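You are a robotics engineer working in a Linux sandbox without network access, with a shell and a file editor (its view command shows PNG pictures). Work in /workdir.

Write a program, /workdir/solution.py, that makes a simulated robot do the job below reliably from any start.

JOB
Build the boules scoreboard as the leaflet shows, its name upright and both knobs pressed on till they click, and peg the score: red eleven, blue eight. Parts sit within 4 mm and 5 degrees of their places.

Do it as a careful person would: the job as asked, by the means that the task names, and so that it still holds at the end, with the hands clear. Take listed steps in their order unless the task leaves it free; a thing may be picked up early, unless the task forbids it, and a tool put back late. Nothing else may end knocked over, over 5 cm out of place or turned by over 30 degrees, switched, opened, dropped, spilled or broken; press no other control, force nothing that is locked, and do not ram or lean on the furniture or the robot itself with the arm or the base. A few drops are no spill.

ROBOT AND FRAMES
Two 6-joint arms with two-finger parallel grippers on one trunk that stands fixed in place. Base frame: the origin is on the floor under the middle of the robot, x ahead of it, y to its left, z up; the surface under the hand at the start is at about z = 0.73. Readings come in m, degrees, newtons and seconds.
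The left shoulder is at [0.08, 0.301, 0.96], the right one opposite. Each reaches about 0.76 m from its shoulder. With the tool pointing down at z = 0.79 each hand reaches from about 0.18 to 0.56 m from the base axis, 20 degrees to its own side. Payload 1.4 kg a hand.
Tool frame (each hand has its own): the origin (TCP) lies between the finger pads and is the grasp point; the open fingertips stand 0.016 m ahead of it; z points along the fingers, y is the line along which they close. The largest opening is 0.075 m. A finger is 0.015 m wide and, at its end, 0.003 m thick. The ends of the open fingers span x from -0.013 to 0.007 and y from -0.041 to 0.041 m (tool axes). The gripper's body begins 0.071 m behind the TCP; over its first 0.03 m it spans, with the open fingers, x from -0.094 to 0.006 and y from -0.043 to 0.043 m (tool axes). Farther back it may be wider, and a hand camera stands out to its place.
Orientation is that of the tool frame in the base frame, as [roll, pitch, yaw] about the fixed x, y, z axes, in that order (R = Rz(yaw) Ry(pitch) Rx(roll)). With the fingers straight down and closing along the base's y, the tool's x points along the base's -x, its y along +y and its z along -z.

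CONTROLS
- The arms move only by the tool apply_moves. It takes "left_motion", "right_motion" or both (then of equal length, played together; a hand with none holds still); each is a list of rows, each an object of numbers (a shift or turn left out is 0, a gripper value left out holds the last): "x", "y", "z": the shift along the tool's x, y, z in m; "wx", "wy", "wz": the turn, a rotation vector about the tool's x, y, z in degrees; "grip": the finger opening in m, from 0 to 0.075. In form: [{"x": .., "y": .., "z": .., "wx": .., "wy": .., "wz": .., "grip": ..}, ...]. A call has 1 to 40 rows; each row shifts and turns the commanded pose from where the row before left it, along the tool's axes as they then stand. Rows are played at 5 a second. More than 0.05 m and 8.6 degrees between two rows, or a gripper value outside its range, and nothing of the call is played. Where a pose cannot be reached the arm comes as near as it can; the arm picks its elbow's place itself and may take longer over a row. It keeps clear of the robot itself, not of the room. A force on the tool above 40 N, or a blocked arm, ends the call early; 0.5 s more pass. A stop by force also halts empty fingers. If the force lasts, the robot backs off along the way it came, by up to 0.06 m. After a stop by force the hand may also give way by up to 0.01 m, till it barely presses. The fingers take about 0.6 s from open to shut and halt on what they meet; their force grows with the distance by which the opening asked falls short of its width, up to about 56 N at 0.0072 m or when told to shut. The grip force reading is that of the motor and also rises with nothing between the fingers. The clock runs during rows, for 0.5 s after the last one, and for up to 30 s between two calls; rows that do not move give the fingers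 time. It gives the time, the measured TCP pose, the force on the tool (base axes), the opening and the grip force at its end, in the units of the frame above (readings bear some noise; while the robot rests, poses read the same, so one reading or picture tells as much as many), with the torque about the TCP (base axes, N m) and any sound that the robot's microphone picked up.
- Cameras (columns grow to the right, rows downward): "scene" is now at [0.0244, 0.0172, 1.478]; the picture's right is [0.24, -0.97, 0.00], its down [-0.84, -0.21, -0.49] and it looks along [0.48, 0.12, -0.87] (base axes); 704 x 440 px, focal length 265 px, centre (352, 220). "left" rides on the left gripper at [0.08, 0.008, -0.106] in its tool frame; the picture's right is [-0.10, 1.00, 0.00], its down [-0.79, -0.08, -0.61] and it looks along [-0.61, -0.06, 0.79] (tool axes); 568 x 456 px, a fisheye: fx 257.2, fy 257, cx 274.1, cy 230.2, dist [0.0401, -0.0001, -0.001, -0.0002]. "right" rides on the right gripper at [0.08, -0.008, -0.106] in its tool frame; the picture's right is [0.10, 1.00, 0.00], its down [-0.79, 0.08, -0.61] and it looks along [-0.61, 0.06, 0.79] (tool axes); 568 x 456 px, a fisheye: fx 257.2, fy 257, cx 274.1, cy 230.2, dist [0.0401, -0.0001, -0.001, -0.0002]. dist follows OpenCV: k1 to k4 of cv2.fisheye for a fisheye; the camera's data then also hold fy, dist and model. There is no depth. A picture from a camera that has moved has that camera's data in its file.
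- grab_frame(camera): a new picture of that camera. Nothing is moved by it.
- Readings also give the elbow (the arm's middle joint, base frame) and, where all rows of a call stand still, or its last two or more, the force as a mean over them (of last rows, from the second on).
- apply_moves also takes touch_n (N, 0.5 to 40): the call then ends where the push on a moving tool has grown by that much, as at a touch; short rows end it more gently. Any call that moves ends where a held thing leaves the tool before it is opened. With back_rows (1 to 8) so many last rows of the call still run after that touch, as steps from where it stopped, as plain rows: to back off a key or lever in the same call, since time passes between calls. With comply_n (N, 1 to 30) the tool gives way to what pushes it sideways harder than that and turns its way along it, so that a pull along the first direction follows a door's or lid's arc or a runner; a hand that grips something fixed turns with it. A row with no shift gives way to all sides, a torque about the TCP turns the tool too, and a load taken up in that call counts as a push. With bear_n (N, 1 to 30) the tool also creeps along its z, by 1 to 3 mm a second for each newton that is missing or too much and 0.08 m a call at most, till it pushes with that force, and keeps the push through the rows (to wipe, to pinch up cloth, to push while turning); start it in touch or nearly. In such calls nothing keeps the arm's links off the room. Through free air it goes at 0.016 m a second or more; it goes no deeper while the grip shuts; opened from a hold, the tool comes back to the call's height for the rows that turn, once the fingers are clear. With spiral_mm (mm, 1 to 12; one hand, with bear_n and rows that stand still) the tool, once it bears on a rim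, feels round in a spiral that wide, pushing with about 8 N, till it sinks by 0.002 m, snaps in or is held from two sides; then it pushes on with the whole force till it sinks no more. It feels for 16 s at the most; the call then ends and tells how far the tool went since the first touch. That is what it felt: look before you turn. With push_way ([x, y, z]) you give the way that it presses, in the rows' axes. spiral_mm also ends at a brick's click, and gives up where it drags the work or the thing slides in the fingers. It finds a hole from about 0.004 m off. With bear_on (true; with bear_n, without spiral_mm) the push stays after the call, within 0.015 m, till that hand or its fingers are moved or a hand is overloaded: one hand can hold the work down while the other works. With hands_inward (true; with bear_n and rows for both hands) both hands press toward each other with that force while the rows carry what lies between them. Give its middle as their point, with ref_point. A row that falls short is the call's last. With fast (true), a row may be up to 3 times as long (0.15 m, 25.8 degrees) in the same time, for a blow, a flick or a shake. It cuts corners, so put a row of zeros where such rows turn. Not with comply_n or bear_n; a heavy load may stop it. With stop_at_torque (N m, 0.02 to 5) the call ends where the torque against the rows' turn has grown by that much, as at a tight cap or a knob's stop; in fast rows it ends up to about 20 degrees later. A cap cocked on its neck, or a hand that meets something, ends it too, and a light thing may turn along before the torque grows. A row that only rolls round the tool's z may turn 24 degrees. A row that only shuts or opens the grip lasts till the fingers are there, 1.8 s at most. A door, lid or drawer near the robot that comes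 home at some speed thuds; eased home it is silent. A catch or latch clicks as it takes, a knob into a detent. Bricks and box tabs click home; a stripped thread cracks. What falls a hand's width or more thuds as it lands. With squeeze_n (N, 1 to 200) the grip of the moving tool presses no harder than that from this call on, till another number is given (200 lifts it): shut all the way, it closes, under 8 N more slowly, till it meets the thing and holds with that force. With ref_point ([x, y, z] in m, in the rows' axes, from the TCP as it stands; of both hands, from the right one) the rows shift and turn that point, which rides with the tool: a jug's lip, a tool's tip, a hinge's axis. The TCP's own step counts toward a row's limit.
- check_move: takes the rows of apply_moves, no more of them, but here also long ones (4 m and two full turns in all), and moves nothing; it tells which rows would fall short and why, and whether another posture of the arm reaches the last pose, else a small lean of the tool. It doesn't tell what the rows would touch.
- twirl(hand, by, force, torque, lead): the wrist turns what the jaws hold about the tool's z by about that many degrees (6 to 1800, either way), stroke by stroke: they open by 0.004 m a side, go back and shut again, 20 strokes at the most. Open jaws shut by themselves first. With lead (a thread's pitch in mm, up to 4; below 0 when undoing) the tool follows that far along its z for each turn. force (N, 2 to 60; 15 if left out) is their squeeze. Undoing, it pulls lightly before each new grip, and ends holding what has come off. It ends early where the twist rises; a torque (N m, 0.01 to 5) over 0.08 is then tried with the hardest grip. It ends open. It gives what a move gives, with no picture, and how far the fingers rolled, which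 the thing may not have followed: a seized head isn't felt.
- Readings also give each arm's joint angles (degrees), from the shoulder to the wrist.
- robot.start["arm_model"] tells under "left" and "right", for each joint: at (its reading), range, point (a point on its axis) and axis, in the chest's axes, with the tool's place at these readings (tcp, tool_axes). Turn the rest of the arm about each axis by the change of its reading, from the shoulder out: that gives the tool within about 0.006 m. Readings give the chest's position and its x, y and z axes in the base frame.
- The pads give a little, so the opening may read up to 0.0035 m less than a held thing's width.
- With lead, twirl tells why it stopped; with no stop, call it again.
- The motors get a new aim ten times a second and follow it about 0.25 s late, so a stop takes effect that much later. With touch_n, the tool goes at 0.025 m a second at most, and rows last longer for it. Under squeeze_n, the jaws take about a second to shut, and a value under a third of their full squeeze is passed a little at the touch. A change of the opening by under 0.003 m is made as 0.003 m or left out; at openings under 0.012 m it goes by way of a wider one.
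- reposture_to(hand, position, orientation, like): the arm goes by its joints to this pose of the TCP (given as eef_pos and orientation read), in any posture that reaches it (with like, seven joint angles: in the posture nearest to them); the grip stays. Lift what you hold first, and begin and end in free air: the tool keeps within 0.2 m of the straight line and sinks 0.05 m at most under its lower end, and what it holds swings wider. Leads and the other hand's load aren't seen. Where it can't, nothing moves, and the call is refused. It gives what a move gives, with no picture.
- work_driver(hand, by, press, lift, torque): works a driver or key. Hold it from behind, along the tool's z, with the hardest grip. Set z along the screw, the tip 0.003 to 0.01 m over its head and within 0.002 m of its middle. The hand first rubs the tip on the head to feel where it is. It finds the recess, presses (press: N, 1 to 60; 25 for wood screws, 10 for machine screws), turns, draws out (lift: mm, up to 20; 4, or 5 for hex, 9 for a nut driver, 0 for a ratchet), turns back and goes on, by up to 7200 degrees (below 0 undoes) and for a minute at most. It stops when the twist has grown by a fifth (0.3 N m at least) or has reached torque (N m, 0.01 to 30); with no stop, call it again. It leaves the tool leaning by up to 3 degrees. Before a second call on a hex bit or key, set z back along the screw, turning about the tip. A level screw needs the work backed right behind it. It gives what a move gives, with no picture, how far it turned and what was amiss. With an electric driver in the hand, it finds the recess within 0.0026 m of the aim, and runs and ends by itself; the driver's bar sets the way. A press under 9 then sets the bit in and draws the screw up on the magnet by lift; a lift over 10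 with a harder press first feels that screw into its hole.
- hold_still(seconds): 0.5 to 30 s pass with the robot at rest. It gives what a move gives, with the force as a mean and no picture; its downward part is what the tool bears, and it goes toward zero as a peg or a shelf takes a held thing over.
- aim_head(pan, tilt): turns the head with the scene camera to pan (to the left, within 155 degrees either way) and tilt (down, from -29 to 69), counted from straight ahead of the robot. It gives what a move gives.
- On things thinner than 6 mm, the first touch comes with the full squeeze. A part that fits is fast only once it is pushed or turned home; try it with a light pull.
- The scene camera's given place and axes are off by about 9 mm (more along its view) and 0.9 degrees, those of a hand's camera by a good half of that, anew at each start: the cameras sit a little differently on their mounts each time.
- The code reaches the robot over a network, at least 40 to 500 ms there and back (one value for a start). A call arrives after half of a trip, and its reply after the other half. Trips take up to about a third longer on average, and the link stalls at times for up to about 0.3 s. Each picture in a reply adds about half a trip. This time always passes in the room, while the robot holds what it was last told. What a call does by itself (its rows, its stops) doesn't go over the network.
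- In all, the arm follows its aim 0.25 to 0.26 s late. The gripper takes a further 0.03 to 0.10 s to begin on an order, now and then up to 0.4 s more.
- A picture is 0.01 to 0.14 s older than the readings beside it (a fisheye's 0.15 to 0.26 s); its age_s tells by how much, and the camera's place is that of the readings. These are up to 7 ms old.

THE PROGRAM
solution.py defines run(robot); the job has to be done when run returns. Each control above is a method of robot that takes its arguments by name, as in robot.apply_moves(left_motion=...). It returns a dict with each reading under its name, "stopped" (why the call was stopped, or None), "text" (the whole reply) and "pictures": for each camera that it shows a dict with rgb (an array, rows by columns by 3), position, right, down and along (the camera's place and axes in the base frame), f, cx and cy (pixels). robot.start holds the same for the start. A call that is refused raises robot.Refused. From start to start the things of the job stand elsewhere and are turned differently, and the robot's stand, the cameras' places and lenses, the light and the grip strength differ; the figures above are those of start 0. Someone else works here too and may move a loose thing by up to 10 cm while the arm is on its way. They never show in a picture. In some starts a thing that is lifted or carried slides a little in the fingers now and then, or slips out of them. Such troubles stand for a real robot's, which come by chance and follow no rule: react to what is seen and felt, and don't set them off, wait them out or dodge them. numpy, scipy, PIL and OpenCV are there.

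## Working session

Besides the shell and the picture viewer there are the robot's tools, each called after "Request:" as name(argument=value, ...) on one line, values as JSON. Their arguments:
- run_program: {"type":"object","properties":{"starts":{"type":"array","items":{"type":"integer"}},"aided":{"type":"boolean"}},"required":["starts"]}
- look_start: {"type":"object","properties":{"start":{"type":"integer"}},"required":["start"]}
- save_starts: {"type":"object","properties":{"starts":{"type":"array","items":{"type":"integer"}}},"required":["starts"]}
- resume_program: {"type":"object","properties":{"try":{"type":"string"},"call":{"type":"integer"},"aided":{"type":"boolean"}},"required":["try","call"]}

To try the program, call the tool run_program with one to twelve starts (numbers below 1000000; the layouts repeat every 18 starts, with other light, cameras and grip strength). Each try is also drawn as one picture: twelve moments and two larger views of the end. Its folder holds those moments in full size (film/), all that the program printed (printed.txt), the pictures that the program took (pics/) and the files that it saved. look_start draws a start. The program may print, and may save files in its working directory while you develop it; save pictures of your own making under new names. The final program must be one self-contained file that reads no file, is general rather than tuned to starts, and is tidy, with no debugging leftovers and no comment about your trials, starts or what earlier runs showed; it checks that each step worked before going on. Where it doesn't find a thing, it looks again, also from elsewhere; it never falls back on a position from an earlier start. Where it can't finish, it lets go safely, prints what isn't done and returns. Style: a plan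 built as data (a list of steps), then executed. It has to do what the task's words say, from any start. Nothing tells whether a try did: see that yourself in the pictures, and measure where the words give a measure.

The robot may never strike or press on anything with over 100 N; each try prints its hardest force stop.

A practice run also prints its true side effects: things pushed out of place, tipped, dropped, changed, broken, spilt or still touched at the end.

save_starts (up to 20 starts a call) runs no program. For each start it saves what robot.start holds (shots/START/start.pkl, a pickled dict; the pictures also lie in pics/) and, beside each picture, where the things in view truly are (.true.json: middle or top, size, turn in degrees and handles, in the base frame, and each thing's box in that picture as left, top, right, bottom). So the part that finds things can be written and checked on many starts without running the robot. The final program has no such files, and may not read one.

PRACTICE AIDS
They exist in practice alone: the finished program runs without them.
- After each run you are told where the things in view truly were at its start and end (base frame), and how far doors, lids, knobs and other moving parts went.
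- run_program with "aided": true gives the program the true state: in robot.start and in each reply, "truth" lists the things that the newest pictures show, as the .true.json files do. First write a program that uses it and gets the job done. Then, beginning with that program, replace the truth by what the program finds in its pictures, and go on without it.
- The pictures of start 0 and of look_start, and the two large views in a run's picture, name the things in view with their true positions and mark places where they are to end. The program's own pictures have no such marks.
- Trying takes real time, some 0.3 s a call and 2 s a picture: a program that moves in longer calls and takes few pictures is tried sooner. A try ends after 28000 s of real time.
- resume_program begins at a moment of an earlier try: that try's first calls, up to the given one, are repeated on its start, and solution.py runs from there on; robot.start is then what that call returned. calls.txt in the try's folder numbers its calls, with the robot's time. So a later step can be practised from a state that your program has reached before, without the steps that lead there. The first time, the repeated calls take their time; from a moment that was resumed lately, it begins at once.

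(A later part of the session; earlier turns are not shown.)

Request:
run_program(starts=[82,84,85,86,87,88,94,98,116,96,99,112], aided=true)

```text
start 82: the program ran to its end; ended at 1646 s after 975 calls; force stops 2, the hardest at 40 N; side effects: none; picture: runs/021_start82/film.png
truly, at the start (base frame, m): scoreboard foot middle [0.481, 0.152, 0.745], turned 64.0 degrees; red score post middle [0.424, 0.455, 0.739], turned -61.0 degrees; score peg middle [0.3, -0.103, 0.737], turned -94.0 degrees; blue score post middle [0.434, 0.333, 0.739], turned -89.0 degrees; score peg middle [0.368, -0.106, 0.737], turned -98.0 degrees; slate middle [0.564, -0.1, 0.816], turned -74.0 degrees; chalk stick middle [0.588, -0.183, 0.766], turned -74.0 degrees; jack ball middle [0.603, -0.235, 0.767], turned -74.0 degrees; name bar middle [0.317, 0.185, 0.742], turned -93.0 degrees; ball knob middle [0.436, -0.157, 0.747], turned 161.0 degrees; ball knob middle [0.376, -0.273, 0.747], turned -60.0 degrees; slate holder middle [0.579, -0.153, 0.743], turned -74.0 degrees; scoreboard leaflet middle [0.711, 0.217, 0.863], turned -86.0 degrees
truly, at the end (base frame, m): scoreboard foot middle [0.43, 0.086, 0.745], turned -91.0 degrees; red score post middle [0.452, 0.148, 0.846], turned -91.0 degrees; score peg middle [0.441, 0.031, 0.856], turned -87.0 degrees; blue score post middle [0.451, 0.024, 0.846], turned -91.0 degrees; score peg middle [0.442, 0.142, 0.877], turned -80.0 degrees; slate middle [0.452, 0.087, 0.836], turned -90.0 degrees; chalk stick middle [0.404, 0.062, 0.767], turned -45.0 degrees; jack ball middle [0.404, 0.112, 0.771], turned -62.0 degrees; name bar middle [0.452, 0.086, 0.933], turned -90.0 degrees; ball knob middle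 [0.451, 0.021, 0.962], turned 153.0 degrees; ball knob middle [0.452, 0.151, 0.962], turned 2.0 degrees
lay the foot ready: stopped in row 5 (left hand): the force on the tool passed its limit at 40 N (the readings are from after the stop); the commanded pose is now the measured one
lay the foot ready: stopped in row 7 (left hand): the force on the tool passed its limit at 40 N (the readings are from after the stop); the commanded pose is now the measured one
peg red 11: the first peg isn't home
The board is built and the score is pegged.

start 84: the program ran to its end; ended at 1499 s after 863 calls; force stops 0; side effects: none; picture: runs/021_start84/film.png
truly, at the start (base frame, m): scoreboard foot middle [0.426, 0.209, 0.745], turned -70.0 degrees; red score post middle [0.367, 0.489, 0.739], turned -79.0 degrees; score peg middle [0.268, 0.044, 0.737], turned -104.0 degrees; blue score post middle [0.4, 0.384, 0.739], turned -91.0 degrees; score peg middle [0.336, -0.093, 0.737], turned -64.0 degrees; slate middle [0.52, -0.077, 0.816], turned -83.0 degrees; chalk stick middle [0.53, -0.163, 0.766], turned -83.0 degrees; jack ball middle [0.537, -0.217, 0.767], turned -83.0 degrees; name bar middle [0.264, 0.173, 0.742], turned 89.0 degrees; ball knob middle [0.393, -0.029, 0.747], turned 151.0 degrees; ball knob middle [0.399, -0.126, 0.747], turned 101.0 degrees; scoreboard leaflet middle [0.685, 0.287, 0.863], turned -78.0 degrees; slate holder middle [0.526, -0.131, 0.743], turned -83.0 degrees
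truly, at the end (base frame, m): scoreboard foot middle [0.409, 0.056, 0.745], turned -120.0 degrees; red score post middle [0.459, 0.099, 0.846], turned -120.0 degrees; score peg middle [0.424, 0.115, 0.763], turned 149.0 degrees; blue score post middle [0.397, -0.008, 0.846], turned -120.0 degrees; score peg middle [0.336, -0.093, 0.737], turned -64.0 degrees; slate middle [0.427, 0.044, 0.836], turned -120.0 degrees; chalk stick middle [0.374, 0.048, 0.767], turned -75.0 degrees; jack ball middle [0.399, 0.091, 0.771], turned 22.0 degrees; name bar middle [0.428, 0.046, 0.933], turned 60.0 degrees; ball knob middle [0.396, -0.011, 0.962], turned 149.0 degrees; ball knob middle [0.461, 0.102, 0.962], turned 131.0 degrees
peg red 11: the first peg isn't home
peg red 11: no grip takes the first peg to its place
peg red 11: no grip takes the first peg to its place
peg red 11: no grip takes the first peg to its place
peg red 11: no grip takes the first peg to its place
peg red 11: no grip takes the first peg to its place
peg red 11: no grip takes the first peg to its place
peg red 11: no grip takes the first peg to its place
Not done: peg red 11; peg blue 8; look the board over

start 85: the program ran to its end; ended at 1746 s after 988 calls; force stops 0; side effects: none; picture: runs/021_start85/film.png
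truly, at the start (base frame, m): scoreboard foot middle [0.563, 0.117, 0.745], turned -98.0 degrees; red score post middle [0.464, 0.451, 0.739], turned -71.0 degrees; score peg middle [0.426, -0.028, 0.737], turned -122.0 degrees; blue score post middle [0.539, 0.301, 0.739], turned -86.0 degrees; score peg middle [0.373, -0.056, 0.737], turned -108.0 degrees; slate middle [0.509, -0.095, 0.816], turned -74.0 degrees; chalk stick middle [0.532, -0.178, 0.766], turned -74.0 degrees; jack ball middle [0.547, -0.23, 0.767], turned -74.0 degrees; name bar middle [0.444, 0.116, 0.742], turned -97.0 degrees; ball knob middle [0.388, -0.218, 0.747], turned 127.0 degrees; ball knob middle [0.379, 0.048, 0.747], turned 87.0 degrees; slate holder middle [0.524, -0.148, 0.743], turned -74.0 degrees
truly, at the end (base frame, m): scoreboard foot middle [0.479, 0.12, 0.745], turned -61.0 degrees; red score post middle [0.469, 0.185, 0.846], turned -61.0 degrees; score peg middle [0.463, 0.174, 0.877], turned -65.0 degrees; blue score post middle [0.529, 0.076, 0.846], turned -61.0 degrees; score peg middle [0.515, 0.078, 0.855], turned -65.0 degrees; slate middle [0.499, 0.131, 0.836], turned -62.0 degrees; chalk stick middle [0.469, 0.084, 0.767], turned -47.0 degrees; jack ball middle [0.444, 0.129, 0.771], turned 32.0 degrees; name bar middle [0.499, 0.131, 0.933], turned -61.0 degrees; ball knob middle [0.53, 0.074, 0.962], turned -169.0 degrees; ball knob middle [0.467, 0.187, 0.962], turned 111.0 degrees
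stand the red post on the left: stopped in row 7 (left hand): the held thing left the tool; the commanded pose is now the measured one
stand the red post on the left: the red post slipped out
The board is built and the score is pegged.

start 86: the program ran to its end; ended at 2172 s after 1576 calls; force stops 0; side effects: none; picture: runs/021_start86/film.png
truly, at the start (base frame, m): scoreboard foot middle [0.609, 0.259, 0.745], turned -72.0 degrees; red score post middle [0.491, 0.568, 0.739], turned -74.0 degrees; score peg middle [0.405, 0.008, 0.737], turned -118.0 degrees; blue score post middle [0.481, 0.448, 0.739], turned -86.0 degrees; score peg middle [0.386, -0.075, 0.737], turned -70.0 degrees; slate middle [0.497, 0.005, 0.816], turned -87.0 degrees; chalk stick middle [0.501, -0.082, 0.766], turned -87.0 degrees; jack ball middle [0.504, -0.135, 0.767], turned -87.0 degrees; name bar middle [0.414, 0.167, 0.742], turned -94.0 degrees; ball knob middle [0.36, 0.22, 0.747], turned 156.0 degrees; ball knob middle [0.489, 0.261, 0.747], turned -169.0 degrees; slate holder middle [0.5, -0.05, 0.743], turned -87.0 degrees
truly, at the end (base frame, m): scoreboard foot middle [0.468, 0.377, 0.745], turned 0.0 degrees; red score post middle [0.407, 0.399, 0.846], turned 0.0 degrees; score peg middle [0.405, 0.008, 0.737], turned -118.0 degrees; blue score post middle [0.453, 0.558, 0.739], turned 123.0 degrees; score peg middle [0.386, -0.075, 0.737], turned -70.0 degrees; slate middle [0.497, 0.005, 0.816], turned -87.0 degrees; chalk stick middle [0.501, -0.082, 0.766], turned -87.0 degrees; jack ball middle [0.504, -0.135, 0.767], turned -87.0 degrees; name bar middle [0.414, 0.167, 0.742], turned -94.0 degrees; ball knob middle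 [0.36, 0.22, 0.747], turned 156.0 degrees; ball knob middle [0.489, 0.261, 0.747], turned -169.0 degrees
stand the blue post on the right: too many regrasps
stand the blue post on the right: too many regrasps
stand the blue post on the right: too many regrasps
stand the blue post on the right: too many regrasps
stand the blue post on the right: too many regrasps
stand the blue post on the right: too many regrasps
stand the blue post on the right: too many regrasps
stand the blue post on the right: stopped in row 6 (left hand): the held thing left the tool; the commanded pose is now the measured one
while letting go: the blue post slipped out
Not done: stand the blue post on the right; slide the slate between the posts; put the name bar on, upright; press the left knob on till it clicks; press the right knob on till it clicks; stand the chalk in its hole; lay the jack on its ring; peg red 11; peg blue 8; look the board over

start 87: the program ran to its end; ended at 2356 s after 1289 calls; force stops 0; side effects: none; picture: runs/021_start87/film.png
truly, at the start (base frame, m): scoreboard foot middle [0.453, 0.135, 0.745], turned -95.0 degrees; red score post middle [0.439, 0.42, 0.739], turned -64.0 degrees; score peg middle [0.354, -0.128, 0.737], turned -80.0 degrees; blue score post middle [0.391, 0.292, 0.739], turned -90.0 degrees; score peg middle [0.255, -0.092, 0.737], turned -61.0 degrees; slate middle [0.493, -0.148, 0.816], turned -99.0 degrees; chalk stick middle [0.479, -0.234, 0.766], turned -99.0 degrees; jack ball middle [0.471, -0.287, 0.767], turned -99.0 degrees; name bar middle [0.29, 0.079, 0.742], turned 134.0 degrees; ball knob middle [0.474, -0.01, 0.747], turned 4.0 degrees; ball knob middle [0.405, -0.086, 0.747], turned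 15.0 degrees; slate holder middle [0.485, -0.202, 0.743], turned -99.0 degrees
truly, at the end (base frame, m): scoreboard foot middle [0.433, 0.137, 0.745], turned -140.0 degrees; red score post middle [0.495, 0.16, 0.846], turned -140.0 degrees; score peg middle [0.398, 0.093, 0.856], turned -138.0 degrees; blue score post middle [0.399, 0.08, 0.846], turned -140.0 degrees; score peg middle [0.483, 0.163, 0.876], turned -140.0 degrees; slate middle [0.446, 0.119, 0.836], turned -140.0 degrees; chalk stick middle [0.397, 0.141, 0.767], turned -65.0 degrees; jack ball middle [0.436, 0.173, 0.771], turned -67.0 degrees; name bar middle [0.447, 0.12, 0.933], turned -140.0 degrees; ball knob middle [0.397, 0.078, 0.962], turned 46.0 degrees; ball knob middle [0.497, 0.161, 0.962], turned 36.0 degrees
lay the foot ready: stopped in row 6 (left hand): the held thing left the tool; the commanded pose is now the measured one
lay the foot ready: the foot slipped out
press the right knob on till it clicks: the second knob isn't where it was
peg red 11: the first peg isn't home
peg red 11: the first peg isn't home
The board is built and the score is pegged.

start 88: the program ran to its end; ended at 1469 s after 867 calls; force stops 0; side effects: none; picture: runs/021_start88/film.png
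truly, at the start (base frame, m): scoreboard foot middle [0.469, 0.066, 0.745], turned 177.0 degrees; red score post middle [0.454, 0.468, 0.739], turned -120.0 degrees; score peg middle [0.351, -0.075, 0.737], turned -127.0 degrees; blue score post middle [0.503, 0.347, 0.739], turned -89.0 degrees; score peg middle [0.265, -0.093, 0.737], turned -103.0 degrees; slate middle [0.554, -0.122, 0.816], turned -104.0 degrees; chalk stick middle [0.532, -0.206, 0.766], turned -104.0 degrees; jack ball middle [0.518, -0.258, 0.767], turned -104.0 degrees; name bar middle [0.405, 0.222, 0.742], turned 41.0 degrees; ball knob middle [0.359, -0.224, 0.747], turned -80.0 degrees; ball knob middle [0.303, 0.114, 0.747], turned -97.0 degrees; scoreboard leaflet middle [0.733, 0.154, 0.863], turned -89.0 degrees
truly, at the end (base frame, m): scoreboard foot middle [0.421, -0.025, 0.745], turned -140.0 degrees; red score post middle [0.483, -0.002, 0.846], turned -140.0 degrees; score peg middle [0.47, 0.001, 0.877], turned -138.0 degrees; blue score post middle [0.387, -0.082, 0.846], turned -140.0 degrees; score peg middle [0.386, -0.069, 0.856], turned -136.0 degrees; slate middle [0.434, -0.043, 0.836], turned -140.0 degrees; chalk stick middle [0.385, -0.021, 0.767], turned -156.0 degrees; jack ball middle [0.423, 0.011, 0.771], turned 44.0 degrees; name bar middle [0.436, -0.042, 0.933], turned 40.0 degrees; ball knob middle [0.485, 0.0, 0.962], turned -101.0 degrees; ball knob middle [0.385, -0.084, 0.962], turned -125.0 degrees
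The board is built and the score is pegged.

start 94: the program ran to its end; ended at 958 s after 513 calls; force stops 0; side effects: none; picture: runs/021_start94/film.png
truly, at the start (base frame, m): scoreboard foot middle [0.422, 0.125, 0.745], turned -103.0 degrees; red score post middle [0.483, 0.415, 0.739], turned -116.0 degrees; score peg middle [0.354, -0.039, 0.737], turned -106.0 degrees; blue score post middle [0.438, 0.293, 0.739], turned -86.0 degrees; score peg middle [0.242, -0.122, 0.737], turned -69.0 degrees; slate middle [0.495, -0.077, 0.816], turned -87.0 degrees; chalk stick middle [0.5, -0.164, 0.766], turned -87.0 degrees; jack ball middle [0.503, -0.217, 0.767], turned -87.0 degrees; name bar middle [0.242, 0.002, 0.742], turned 49.0 degrees; ball knob middle [0.365, -0.235, 0.747], turned 69.0 degrees; ball knob middle [0.206, -0.192, 0.747], turned 73.0 degrees; slate holder middle [0.498, -0.132, 0.743], turned -87.0 degrees; scoreboard leaflet middle [0.671, 0.075, 0.863], turned -87.0 degrees
truly, at the end (base frame, m): scoreboard foot middle [0.416, 0.084, 0.745], turned -150.0 degrees; red score post middle [0.481, 0.096, 0.846], turned -150.0 degrees; score peg middle [0.403, 0.521, 0.737], turned -57.0 degrees; blue score post middle [0.373, 0.034, 0.846], turned -150.0 degrees; score peg middle [0.242, -0.122, 0.737], turned -69.0 degrees; slate middle [0.428, 0.066, 0.836], turned -151.0 degrees; chalk stick middle [0.499, -0.164, 0.766], turned -86.0 degrees; jack ball middle [0.503, -0.218, 0.767], turned -86.0 degrees; name bar middle [0.433, -0.28, 0.742], turned -9.0 degrees; ball knob middle [0.304, -0.17, 0.747], turned 22.0 degrees; ball knob middle [0.206, -0.192, 0.747], turned 73.0 degrees
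stand the red post on the left: out of reach
put the name bar on, upright: stopped in row 6 (right hand): the held thing left the tool; the commanded pose is now the measured one
put the name bar on, upright: the name bar slipped out
put the name bar on, upright: stopped in row 6 (right hand): the held thing left the tool; the commanded pose is now the measured one
put the name bar on, upright: the name bar slipped out
put the name bar on, upright: no grip takes the name bar to its place
put the name bar on, upright: no grip takes the name bar to its place
put the name bar on, upright: no grip takes the name bar to its place
put the name bar on, upright: no grip takes the name bar to its place
Not done: put the name bar on, upright; press the left knob on till it clicks; press the right knob on till it clicks; stand the chalk in its hole; lay the jack on its ring; peg red 11; peg blue 8; look the board over

start 98: the program ran to its end; ended at 2003 s after 1135 calls; force stops 0; side effects: none; picture: runs/021_start98/film.png
truly, at the start (base frame, m): scoreboard foot middle [0.442, 0.182, 0.745], turned 75.0 degrees; red score post middle [0.389, 0.49, 0.739], turned -85.0 degrees; score peg middle [0.333, 0.03, 0.737], turned -92.0 degrees; blue score post middle [0.402, 0.397, 0.739], turned -91.0 degrees; score peg middle [0.205, -0.065, 0.737], turned -58.0 degrees; slate middle [0.547, -0.043, 0.816], turned -116.0 degrees; chalk stick middle [0.509, -0.121, 0.766], turned -116.0 degrees; jack ball middle [0.485, -0.17, 0.767], turned -116.0 degrees; name bar middle [0.272, 0.131, 0.742], turned -90.0 degrees; ball knob middle [0.214, 0.191, 0.747], turned 154.0 degrees; ball knob middle [0.372, -0.199, 0.747], turned 115.0 degrees;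 slate holder middle [0.523, -0.093, 0.743], turned -116.0 degrees; scoreboard leaflet middle [0.645, 0.26, 0.863], turned -92.0 degrees
truly, at the end (base frame, m): scoreboard foot middle [0.419, 0.126, 0.745], turned -111.0 degrees; red score post middle [0.462, 0.176, 0.846], turned -111.0 degrees; score peg middle [0.449, 0.173, 0.877], turned -114.0 degrees; blue score post middle [0.417, 0.06, 0.846], turned -111.0 degrees; score peg middle [0.41, 0.071, 0.855], turned 75.0 degrees; slate middle [0.439, 0.116, 0.836], turned -111.0 degrees; chalk stick middle [0.385, 0.113, 0.767], turned -96.0 degrees; jack ball middle [0.404, 0.159, 0.771], turned -82.0 degrees; name bar middle [0.44, 0.118, 0.933], turned -111.0 degrees; ball knob middle [0.463, 0.178, 0.962], turned 177.0 degrees; ball knob middle [0.416, 0.057, 0.962], turned 168.0 degrees
lay the foot ready: stopped in row 18 (left hand): the held thing left the tool; the commanded pose is now the measured one
lay the foot ready: the foot slipped out
lay the foot ready: stopped in row 6 (left hand): the held thing left the tool; the commanded pose is now the measured one
lay the foot ready: the foot slipped out
lay the foot ready: stopped in row 10 (left hand): the held thing left the tool; the commanded pose is now the measured one
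lay the foot ready: the foot slipped out
peg red 11: the first peg isn't home
The board is built and the score is pegged.

start 116: the program ran to its end; ended at 1803 s after 969 calls; force stops 0; side effects: none; picture: runs/021_start116/film.png
truly, at the start (base frame, m): scoreboard foot middle [0.442, 0.182, 0.745], turned 75.0 degrees; red score post middle [0.389, 0.49, 0.739], turned -85.0 degrees; score peg middle [0.333, 0.03, 0.737], turned -92.0 degrees; blue score post middle [0.402, 0.397, 0.739], turned -91.0 degrees; score peg middle [0.205, -0.065, 0.737], turned -58.0 degrees; slate middle [0.547, -0.043, 0.816], turned -116.0 degrees; chalk stick middle [0.509, -0.121, 0.766], turned -116.0 degrees; jack ball middle [0.485, -0.17, 0.767], turned -116.0 degrees; name bar middle [0.272, 0.131, 0.742], turned -90.0 degrees; ball knob middle [0.214, 0.191, 0.747], turned 154.0 degrees; ball knob middle [0.372, -0.199, 0.747], turned 115.0 degrees; slate holder middle [0.523, -0.093, 0.743], turned -116.0 degrees; scoreboard leaflet middle [0.645, 0.26, 0.863], turned -92.0 degrees
truly, at the end (base frame, m): scoreboard foot middle [0.412, 0.119, 0.745], turned -110.0 degrees; red score post middle [0.454, 0.169, 0.846], turned -110.0 degrees; score peg middle [0.442, 0.167, 0.877], turned -114.0 degrees; blue score post middle [0.411, 0.053, 0.846], turned -110.0 degrees; score peg middle [0.404, 0.063, 0.855], turned -103.0 degrees; slate middle [0.433, 0.112, 0.836], turned -110.0 degrees; chalk stick middle [0.378, 0.104, 0.767], turned -95.0 degrees; jack ball middle [0.396, 0.151, 0.771], turned -81.0 degrees; name bar middle [0.433, 0.112, 0.933], turned -110.0 degrees; ball knob middle [0.455, 0.172, 0.962], turned 165.0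 degrees; ball knob middle [0.41, 0.05, 0.962], turned 156.0 degrees
stand the chalk in its hole: the chalk isn't where it was
The board is built and the score is pegged.

start 96: the program ran to its end; ended at 2037 s after 1205 calls; force stops 0; side effects: none; picture: runs/021_start96/film.png
truly, at the start (base frame, m): scoreboard foot middle [0.419, 0.119, 0.745], turned 139.0 degrees; red score post middle [0.336, 0.374, 0.739], turned -98.0 degrees; score peg middle [0.25, -0.105, 0.737], turned -76.0 degrees; blue score post middle [0.379, 0.285, 0.739], turned -90.0 degrees; score peg middle [0.211, -0.156, 0.737], turned -127.0 degrees; slate middle [0.516, -0.145, 0.816], turned -107.0 degrees; chalk stick middle [0.49, -0.228, 0.766], turned -107.0 degrees; jack ball middle [0.474, -0.279, 0.767], turned -107.0 degrees; name bar middle [0.347, -0.158, 0.742], turned -65.0 degrees; ball knob middle [0.509, -0.352, 0.747], turned -132.0 degrees; ball knob middle [0.198, 0.162, 0.747], turned 0.0 degrees; slate holder middle [0.5, -0.197, 0.743], turned -107.0 degrees; scoreboard leaflet middle [0.672, 0.183, 0.863], turned -91.0 degrees
truly, at the end (base frame, m): scoreboard foot middle [0.365, 0.032, 0.745], turned -139.0 degrees; red score post middle [0.427, 0.056, 0.846], turned -139.0 degrees; score peg middle [0.414, 0.059, 0.876], turned -139.0 degrees; blue score post middle [0.332, -0.025, 0.846], turned -139.0 degrees; score peg middle [0.331, -0.012, 0.856], turned -139.0 degrees; slate middle [0.378, 0.014, 0.836], turned -139.0 degrees; chalk stick middle [0.329, 0.036, 0.767], turned -64.0 degrees; jack ball middle [0.367, 0.068, 0.771], turned 43.0 degrees; name bar middle [0.379, 0.016, 0.933], turned -139.0 degrees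; ball knob middle [0.429, 0.058, 0.962], turned -103.0 degrees; ball knob middle [0.33, -0.027, 0.962], turned -22.0 degrees
stand the chalk in its hole: the chalk isn't home
The board is built and the score is pegged.

start 99: the program ran to its end; ended at 1539 s after 905 calls; force stops 0; side effects: none; picture: runs/021_start99/film.png
truly, at the start (base frame, m): scoreboard foot middle [0.382, 0.001, 0.745], turned -91.0 degrees; red score post middle [0.387, 0.334, 0.739], turned -95.0 degrees; score peg middle [0.261, -0.171, 0.737], turned -89.0 degrees; blue score post middle [0.334, 0.249, 0.739], turned -86.0 degrees; score peg middle [0.255, -0.212, 0.737], turned -88.0 degrees; slate middle [0.547, -0.216, 0.816], turned -119.0 degrees; chalk stick middle [0.505, -0.292, 0.766], turned -119.0 degrees; jack ball middle [0.479, -0.339, 0.767], turned -119.0 degrees; name bar middle [0.43, 0.18, 0.742], turned 174.0 degrees; ball knob middle [0.239, -0.119, 0.747], turned -152.0 degrees; ball knob middle [0.32, -0.188, 0.747], turned 132.0 degrees; slate holder middle [0.52, -0.264, 0.743], turned -119.0 degrees; scoreboard leaflet middle [0.667, 0.203, 0.863], turned -88.0 degrees
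truly, at the end (base frame, m): scoreboard foot middle [0.422, -0.038, 0.745], turned -140.0 degrees; red score post middle [0.484, -0.015, 0.846], turned -140.0 degrees; score peg middle [0.365, -0.065, 0.763], turned 27.0 degrees; blue score post middle [0.389, -0.095, 0.846], turned -140.0 degrees; score peg middle [0.472, -0.011, 0.877], turned -140.0 degrees; slate middle [0.437, -0.055, 0.836], turned -140.0 degrees; chalk stick middle [0.386, -0.034, 0.767], turned -155.0 degrees; jack ball middle [0.425, -0.002, 0.771], turned 14.0 degrees; name bar middle [0.437, -0.055, 0.933], turned -140.0 degrees; ball knob middle [0.486, -0.013, 0.962], turned 174.0 degrees; ball knob middle [0.387, -0.097, 0.962], turned 127.0 degrees
peg blue 8: the second peg isn't home
peg blue 8: no grip takes the second peg to its place
peg blue 8: no grip takes the second peg to its place
peg blue 8: no grip takes the second peg to its place
peg blue 8: no grip takes the second peg to its place
peg blue 8: no grip takes the second peg to its place
peg blue 8: no grip takes the second peg to its place
peg blue 8: no grip takes the second peg to its place
Not done: peg blue 8; look the board over

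start 112: the program ran to its end; ended at 2034 s after 844 calls; force stops 1, the hardest at 50 N; side effects: none; picture: runs/021_start112/film.png
truly, at the start (base frame, m): scoreboard foot middle [0.422, 0.125, 0.745], turned -103.0 degrees; red score post middle [0.483, 0.415, 0.739], turned -116.0 degrees; score peg middle [0.354, -0.039, 0.737], turned -106.0 degrees; blue score post middle [0.438, 0.293, 0.739], turned -86.0 degrees; score peg middle [0.242, -0.122, 0.737], turned -69.0 degrees; slate middle [0.495, -0.077, 0.816], turned -87.0 degrees; chalk stick middle [0.5, -0.164, 0.766], turned -87.0 degrees; jack ball middle [0.503, -0.217, 0.767], turned -87.0 degrees; name bar middle [0.242, 0.002, 0.742], turned 49.0 degrees; ball knob middle [0.365, -0.235, 0.747], turned 69.0 degrees; ball knob middle [0.206, -0.192, 0.747], turned 73.0 degrees; slate holder middle [0.498, -0.132, 0.743], turned -87.0 degrees; scoreboard leaflet middle [0.671, 0.075, 0.863], turned -87.0 degrees
truly, at the end (base frame, m): scoreboard foot middle [0.398, 0.144, 0.745], turned -149.0 degrees; red score post middle [0.463, 0.156, 0.846], turned -149.0 degrees; score peg middle [0.354, -0.039, 0.737], turned -106.0 degrees; blue score post middle [0.357, 0.093, 0.846], turned -149.0 degrees; score peg middle [0.242, -0.122, 0.737], turned -69.0 degrees; slate middle [0.542, -0.07, 0.75], turned -83.0 degrees; chalk stick middle [0.499, -0.164, 0.766], turned -86.0 degrees; jack ball middle [0.503, -0.217, 0.767], turned -86.0 degrees; name bar middle [0.418, -0.322, 0.742], turned -5.0 degrees; ball knob middle [0.365, -0.235, 0.747], turned 69.0 degrees; ball knob middle [0.206, -0.192, 0.747], turned 73.0 degrees
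slide the slate between the posts: stopped in row 11 (right hand): the held thing left the tool; the commanded pose is now the measured one
slide the slate between the posts: the slate slipped out
slide the slate between the posts: the slate isn't where it was
slide the slate between the posts: missed the slate
slide the slate between the posts: no grip takes the slate to its place
know where all parts are: stopped in row 19 (left hand): the force on the tool passed its limit at 50 N (the readings are from after the stop) (hand on the robot's body); the commanded pose is now the measured one
slide the slate between the posts: the slate isn't where it was
slide the slate between the posts: missed the slate
slide the slate between the posts: missed the slate
Not done: slide the slate between the posts; put the name bar on, upright; press the left knob on till it clicks; press the right knob on till it clicks; stand the chalk in its hole; lay the jack on its ring; peg red 11; peg blue 8; look the board over
```

```bash
cd /workdir; diff -r src /tmp/src_021 && echo same; grep -n "site \|bring\| take \| put \|insert" runs/021_start86/trace.txt | cut -c1-130 | head -40
```

```text
same
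16:  31   52  384  site [0.48 0.37] 0.0
19:  31   52  384    bring blue post True
20:  31   52  396     take blue post left grip [-3. -8. 29.] z[0.   0.98 0.17]
32:  59  121  469     put left 
42:  74  144  499   bring foot False
43:  74  144  499    take foot left grip [-69. -18.  24.] z[ 0.17  0.   -0.98]
56: 100  179  534    put left 
66: 117  206  577   bring red post False
67: 117  206  578    take red post left grip [ 3. -8. 60.] z[0. 1. 0.]
77: 139  241  615    put left 
86: 156  271  658    take red post left grip [ 3. -7. 64.] z[ 0.    0.87 -0.5 ]
97: 180  304  690    insert red post short 0 strength 18
115: 214  365  785   bring blue post False
116: 214  365  787    take blue post left grip [-3. -8. 57.] z[-0.    0.94  0.34]
129: 242  409  831    put left 
138: 259  435  873    take blue post left grip [-3. -8. 76.] z[ 0.    1.   -0.09]
149: 283  477  915    put left 
158: 302  511  962    take blue post left grip [-3. -8. 93.] z[ 0.    0.94 -0.34]
170: 332  551 1006    put left 
179: 347  573 1039    take blue post left grip [-3. -8. 93.] z[ 0.    0.94 -0.34]
189: 367  603 1076    put left 
198: 380  620 1103    take blue post left grip [-3. -8. 93.] z[ 0.    0.94 -0.34]
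211: 404  649 1139    put left 
223: 423  669 1172    ! bring Trouble('too many regrasps')
226: 423  669 1172   bring blue post False
227: 423  669 1174    take blue post left grip [-3. -8. 93.] z[ 0.    0.94 -0.34]
237: 445  700 1211    put left 
246: 460  720 1244    take blue post left grip [-3. -8. 78.] z[ 0.    0.94 -0.34]
259: 484  746 1281    put left 
268: 497  762 1308    take blue post left grip [-3. -8. 78.] z[ 0.    0.94 -0.34]
278: 517  791 1342    put left 
287: 530  808 1369    take blue post left grip [-3. -8. 78.] z[ 0.    0.94 -0.34]
300: 556  840 1406    put left 
309: 569  857 1430    take blue post left grip [-3. -8. 78.] z[ 0.    0.94 -0.34]
319: 587  882 1460    put left 
328: 600  898 1481    ! bring Trouble('too many regrasps')
331: 600  898 1481   bring blue post False
332: 600  898 1484    take blue post left grip [ -3.  -8. 108.] z[ 0.    0.94 -0.34]
342: 622  928 1517    put left 
352: 643  956 1559    take blue post left grip [ -3.  -8. 108.] z[ 0.    0.94 -0.34]
```

```bash
cd /workdir; for s in 84 99; do n=$(grep "isn't home" runs/021_start$s/trace.txt | head -1 | awk '{print $1}'); echo "== $s $n"; W=170 dev/f $s $((n-75)) $((n+2)) fpeg,speg,rpos,bpos | tail -42; done
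```

```text
== 84 785
712 fingers 30.0 -> 29.9 force 0
716 look right fpeg 47 speg 83
718 se2 [0 2.1 2.2] deg 0.30
720 look right fpeg 45 speg 90
724 se4 [-0.2 0.5 -0.7] deg 0.17
726 gl [1.4 -1.2 0.8] deg 0.4
728 gl [0.1 0.4 -0.2] deg 0.1
729 fingers 0.0 -> 12.8 force 33
731 gl [-0.6 0 0.2] deg 0.4
733 look right bpos 91 fpeg 44 speg 89
733 insert first peg short 0 strength 18
739 observe left
744 look left,right rpos 85 fpeg 41/47 speg 75 first peg off [-2.09 -38.31 5.96] rot [0.04 0.0
748 se4 [0.3 0.5 1.3] deg 0.18
751 look left,right rpos 86 bpos 45 fpeg 40 speg 53 first peg off [-0.28 -23.08 1.45] rot [-0.05 -0.1
755 se4 [-0.3 -0.4 0.8] deg 0.22
757 gl [0.6 1.8 2.9] deg 0.7 tip [-1.8 -2.9 -14.4] rot [-0.1 0.2 0.6]
757 enter first peg short 0 strength 18
759 stir 0.7N r2 tip [0.1 -2.3 -10.4] rot [0.4 0.7 0.4]
761 gl [-1.8 1 1] deg 0.2 tip [0 -1 -1.2] rot [0 0 0.2]
763 stir 1.2N r0 tip [-0.5 -3 1.8] rot [0.3 0.4 0.4]
765 stir 1.2N r0 tip [-1.4 -3.6 3.2] rot [0.3 0.4 0.5]
767 stir 1.2N r0 tip [0 -0.6 3.2] rot [-0.2 0.3 0.2]
769 relax tip [0 0.2 2.5] rot [-0.3 0.1 0.1]
769 release right
770 REPLY None ['heard: thud']
770 fingers 28.8 -> 28.8 force 0
772 gl [2.9 -1.3 -1.3] deg 0.2
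772 verify first peg
775 look left,right rpos 76/78 bpos 50/51 fpeg 10 speg 51/88 first peg off [0 0 -0] ro
775 spot first peg False
775 observe left   thing=first peg
780 look left,right rpos 86/79 bpos 54/49 fpeg 12 speg 59/86 first peg off [0 0 -0] ro
780 spot first peg False
780 observe right   thing=first peg
785 look left,right rpos 85/89 bpos 61/90 fpeg 13/21 speg 54 first peg off [0 0 -0
785 spot first peg False
785 lose first peg
785 ! insert Trouble("the first peg isn't home")
785 find
785 observe left
787 observe right
== 99 818
748 se2 [-1 -0.5 -1.4] deg 0.32
750 search second peg True [300.1 -321.8]
750 look left speg 45
750 take second peg right grip [0 12 -16] z[0 -1 0.09]
755 fingers 30.0 -> 29.9 force 0
759 look right speg 55
761 se2 [2.4 0.4 -0.5] deg 0.30
763 look right speg 58
765 se2 [0.2 1.3 0.2] deg 0.38
767 gl [0.4 -0.2 -0.6] deg 0.2
768 fingers 0.0 -> 12.7 force 36
770 gl [-0.3 -0.4 -1.1] deg 0.3
772 look right speg 46
772 insert second peg short 0 strength 13
778 observe left
783 look left,right rpos 73/38 bpos 85/77 fpeg 56 speg 50/56 second peg off [-3.06 -36.07 -
787 se4 [1.1 -1.3 -0.5] deg 0.24
790 look left,right rpos 73/58 bpos 89/79 fpeg 80 speg 67/57 second peg off [0.09 -25.07
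792 se2 [-1.1 1.1 -0.2] deg 0.35
794 gl [0.5 -0.2 -0.2] deg 0.1 tip [-0.2 0.2 -13.6] rot [0 0 -0.1]
794 enter second peg short 0 strength 14
796 stir 0.7N r2 tip [0.8 -1.1 -9.7] rot [0.3 0.7 0]
798 gl [-0.5 2.4 0] deg 0.4 tip [-1.3 0.1 0.7] rot [-0.2 -0.3 0.1]
800 stir 1.2N r0 tip [-0.9 -0.1 1.4] rot [-0.2 0.1 -0]
802 relax tip [-1.1 0.2 0.8] rot [-0.4 -0.1 0]
802 release right
803 fingers 28.7 -> 28.6 force 0
805 gl [2.5 -0.5 -0.1] deg 0.6
805 verify second peg
808 look left,right rpos 74/76 bpos 86/84 fpeg 83 speg 13 second peg off [0 0 0] rot
808 spot second peg False
808 observe left   thing=second peg
813 look left,right rpos 85/74 bpos 87/82 fpeg 77 speg 8 second peg off [0 0 -0] rot [0
813 spot second peg False
813 observe right   thing=second peg
818 look left,right rpos 81/87 bpos 89/70 fpeg 79/76 speg 9/23 second peg off [0 0 0] ro
818 spot second peg False
818 lose second peg
818 ! insert Trouble("the second peg isn't home")
818 find
818 observe left
820 observe right
```

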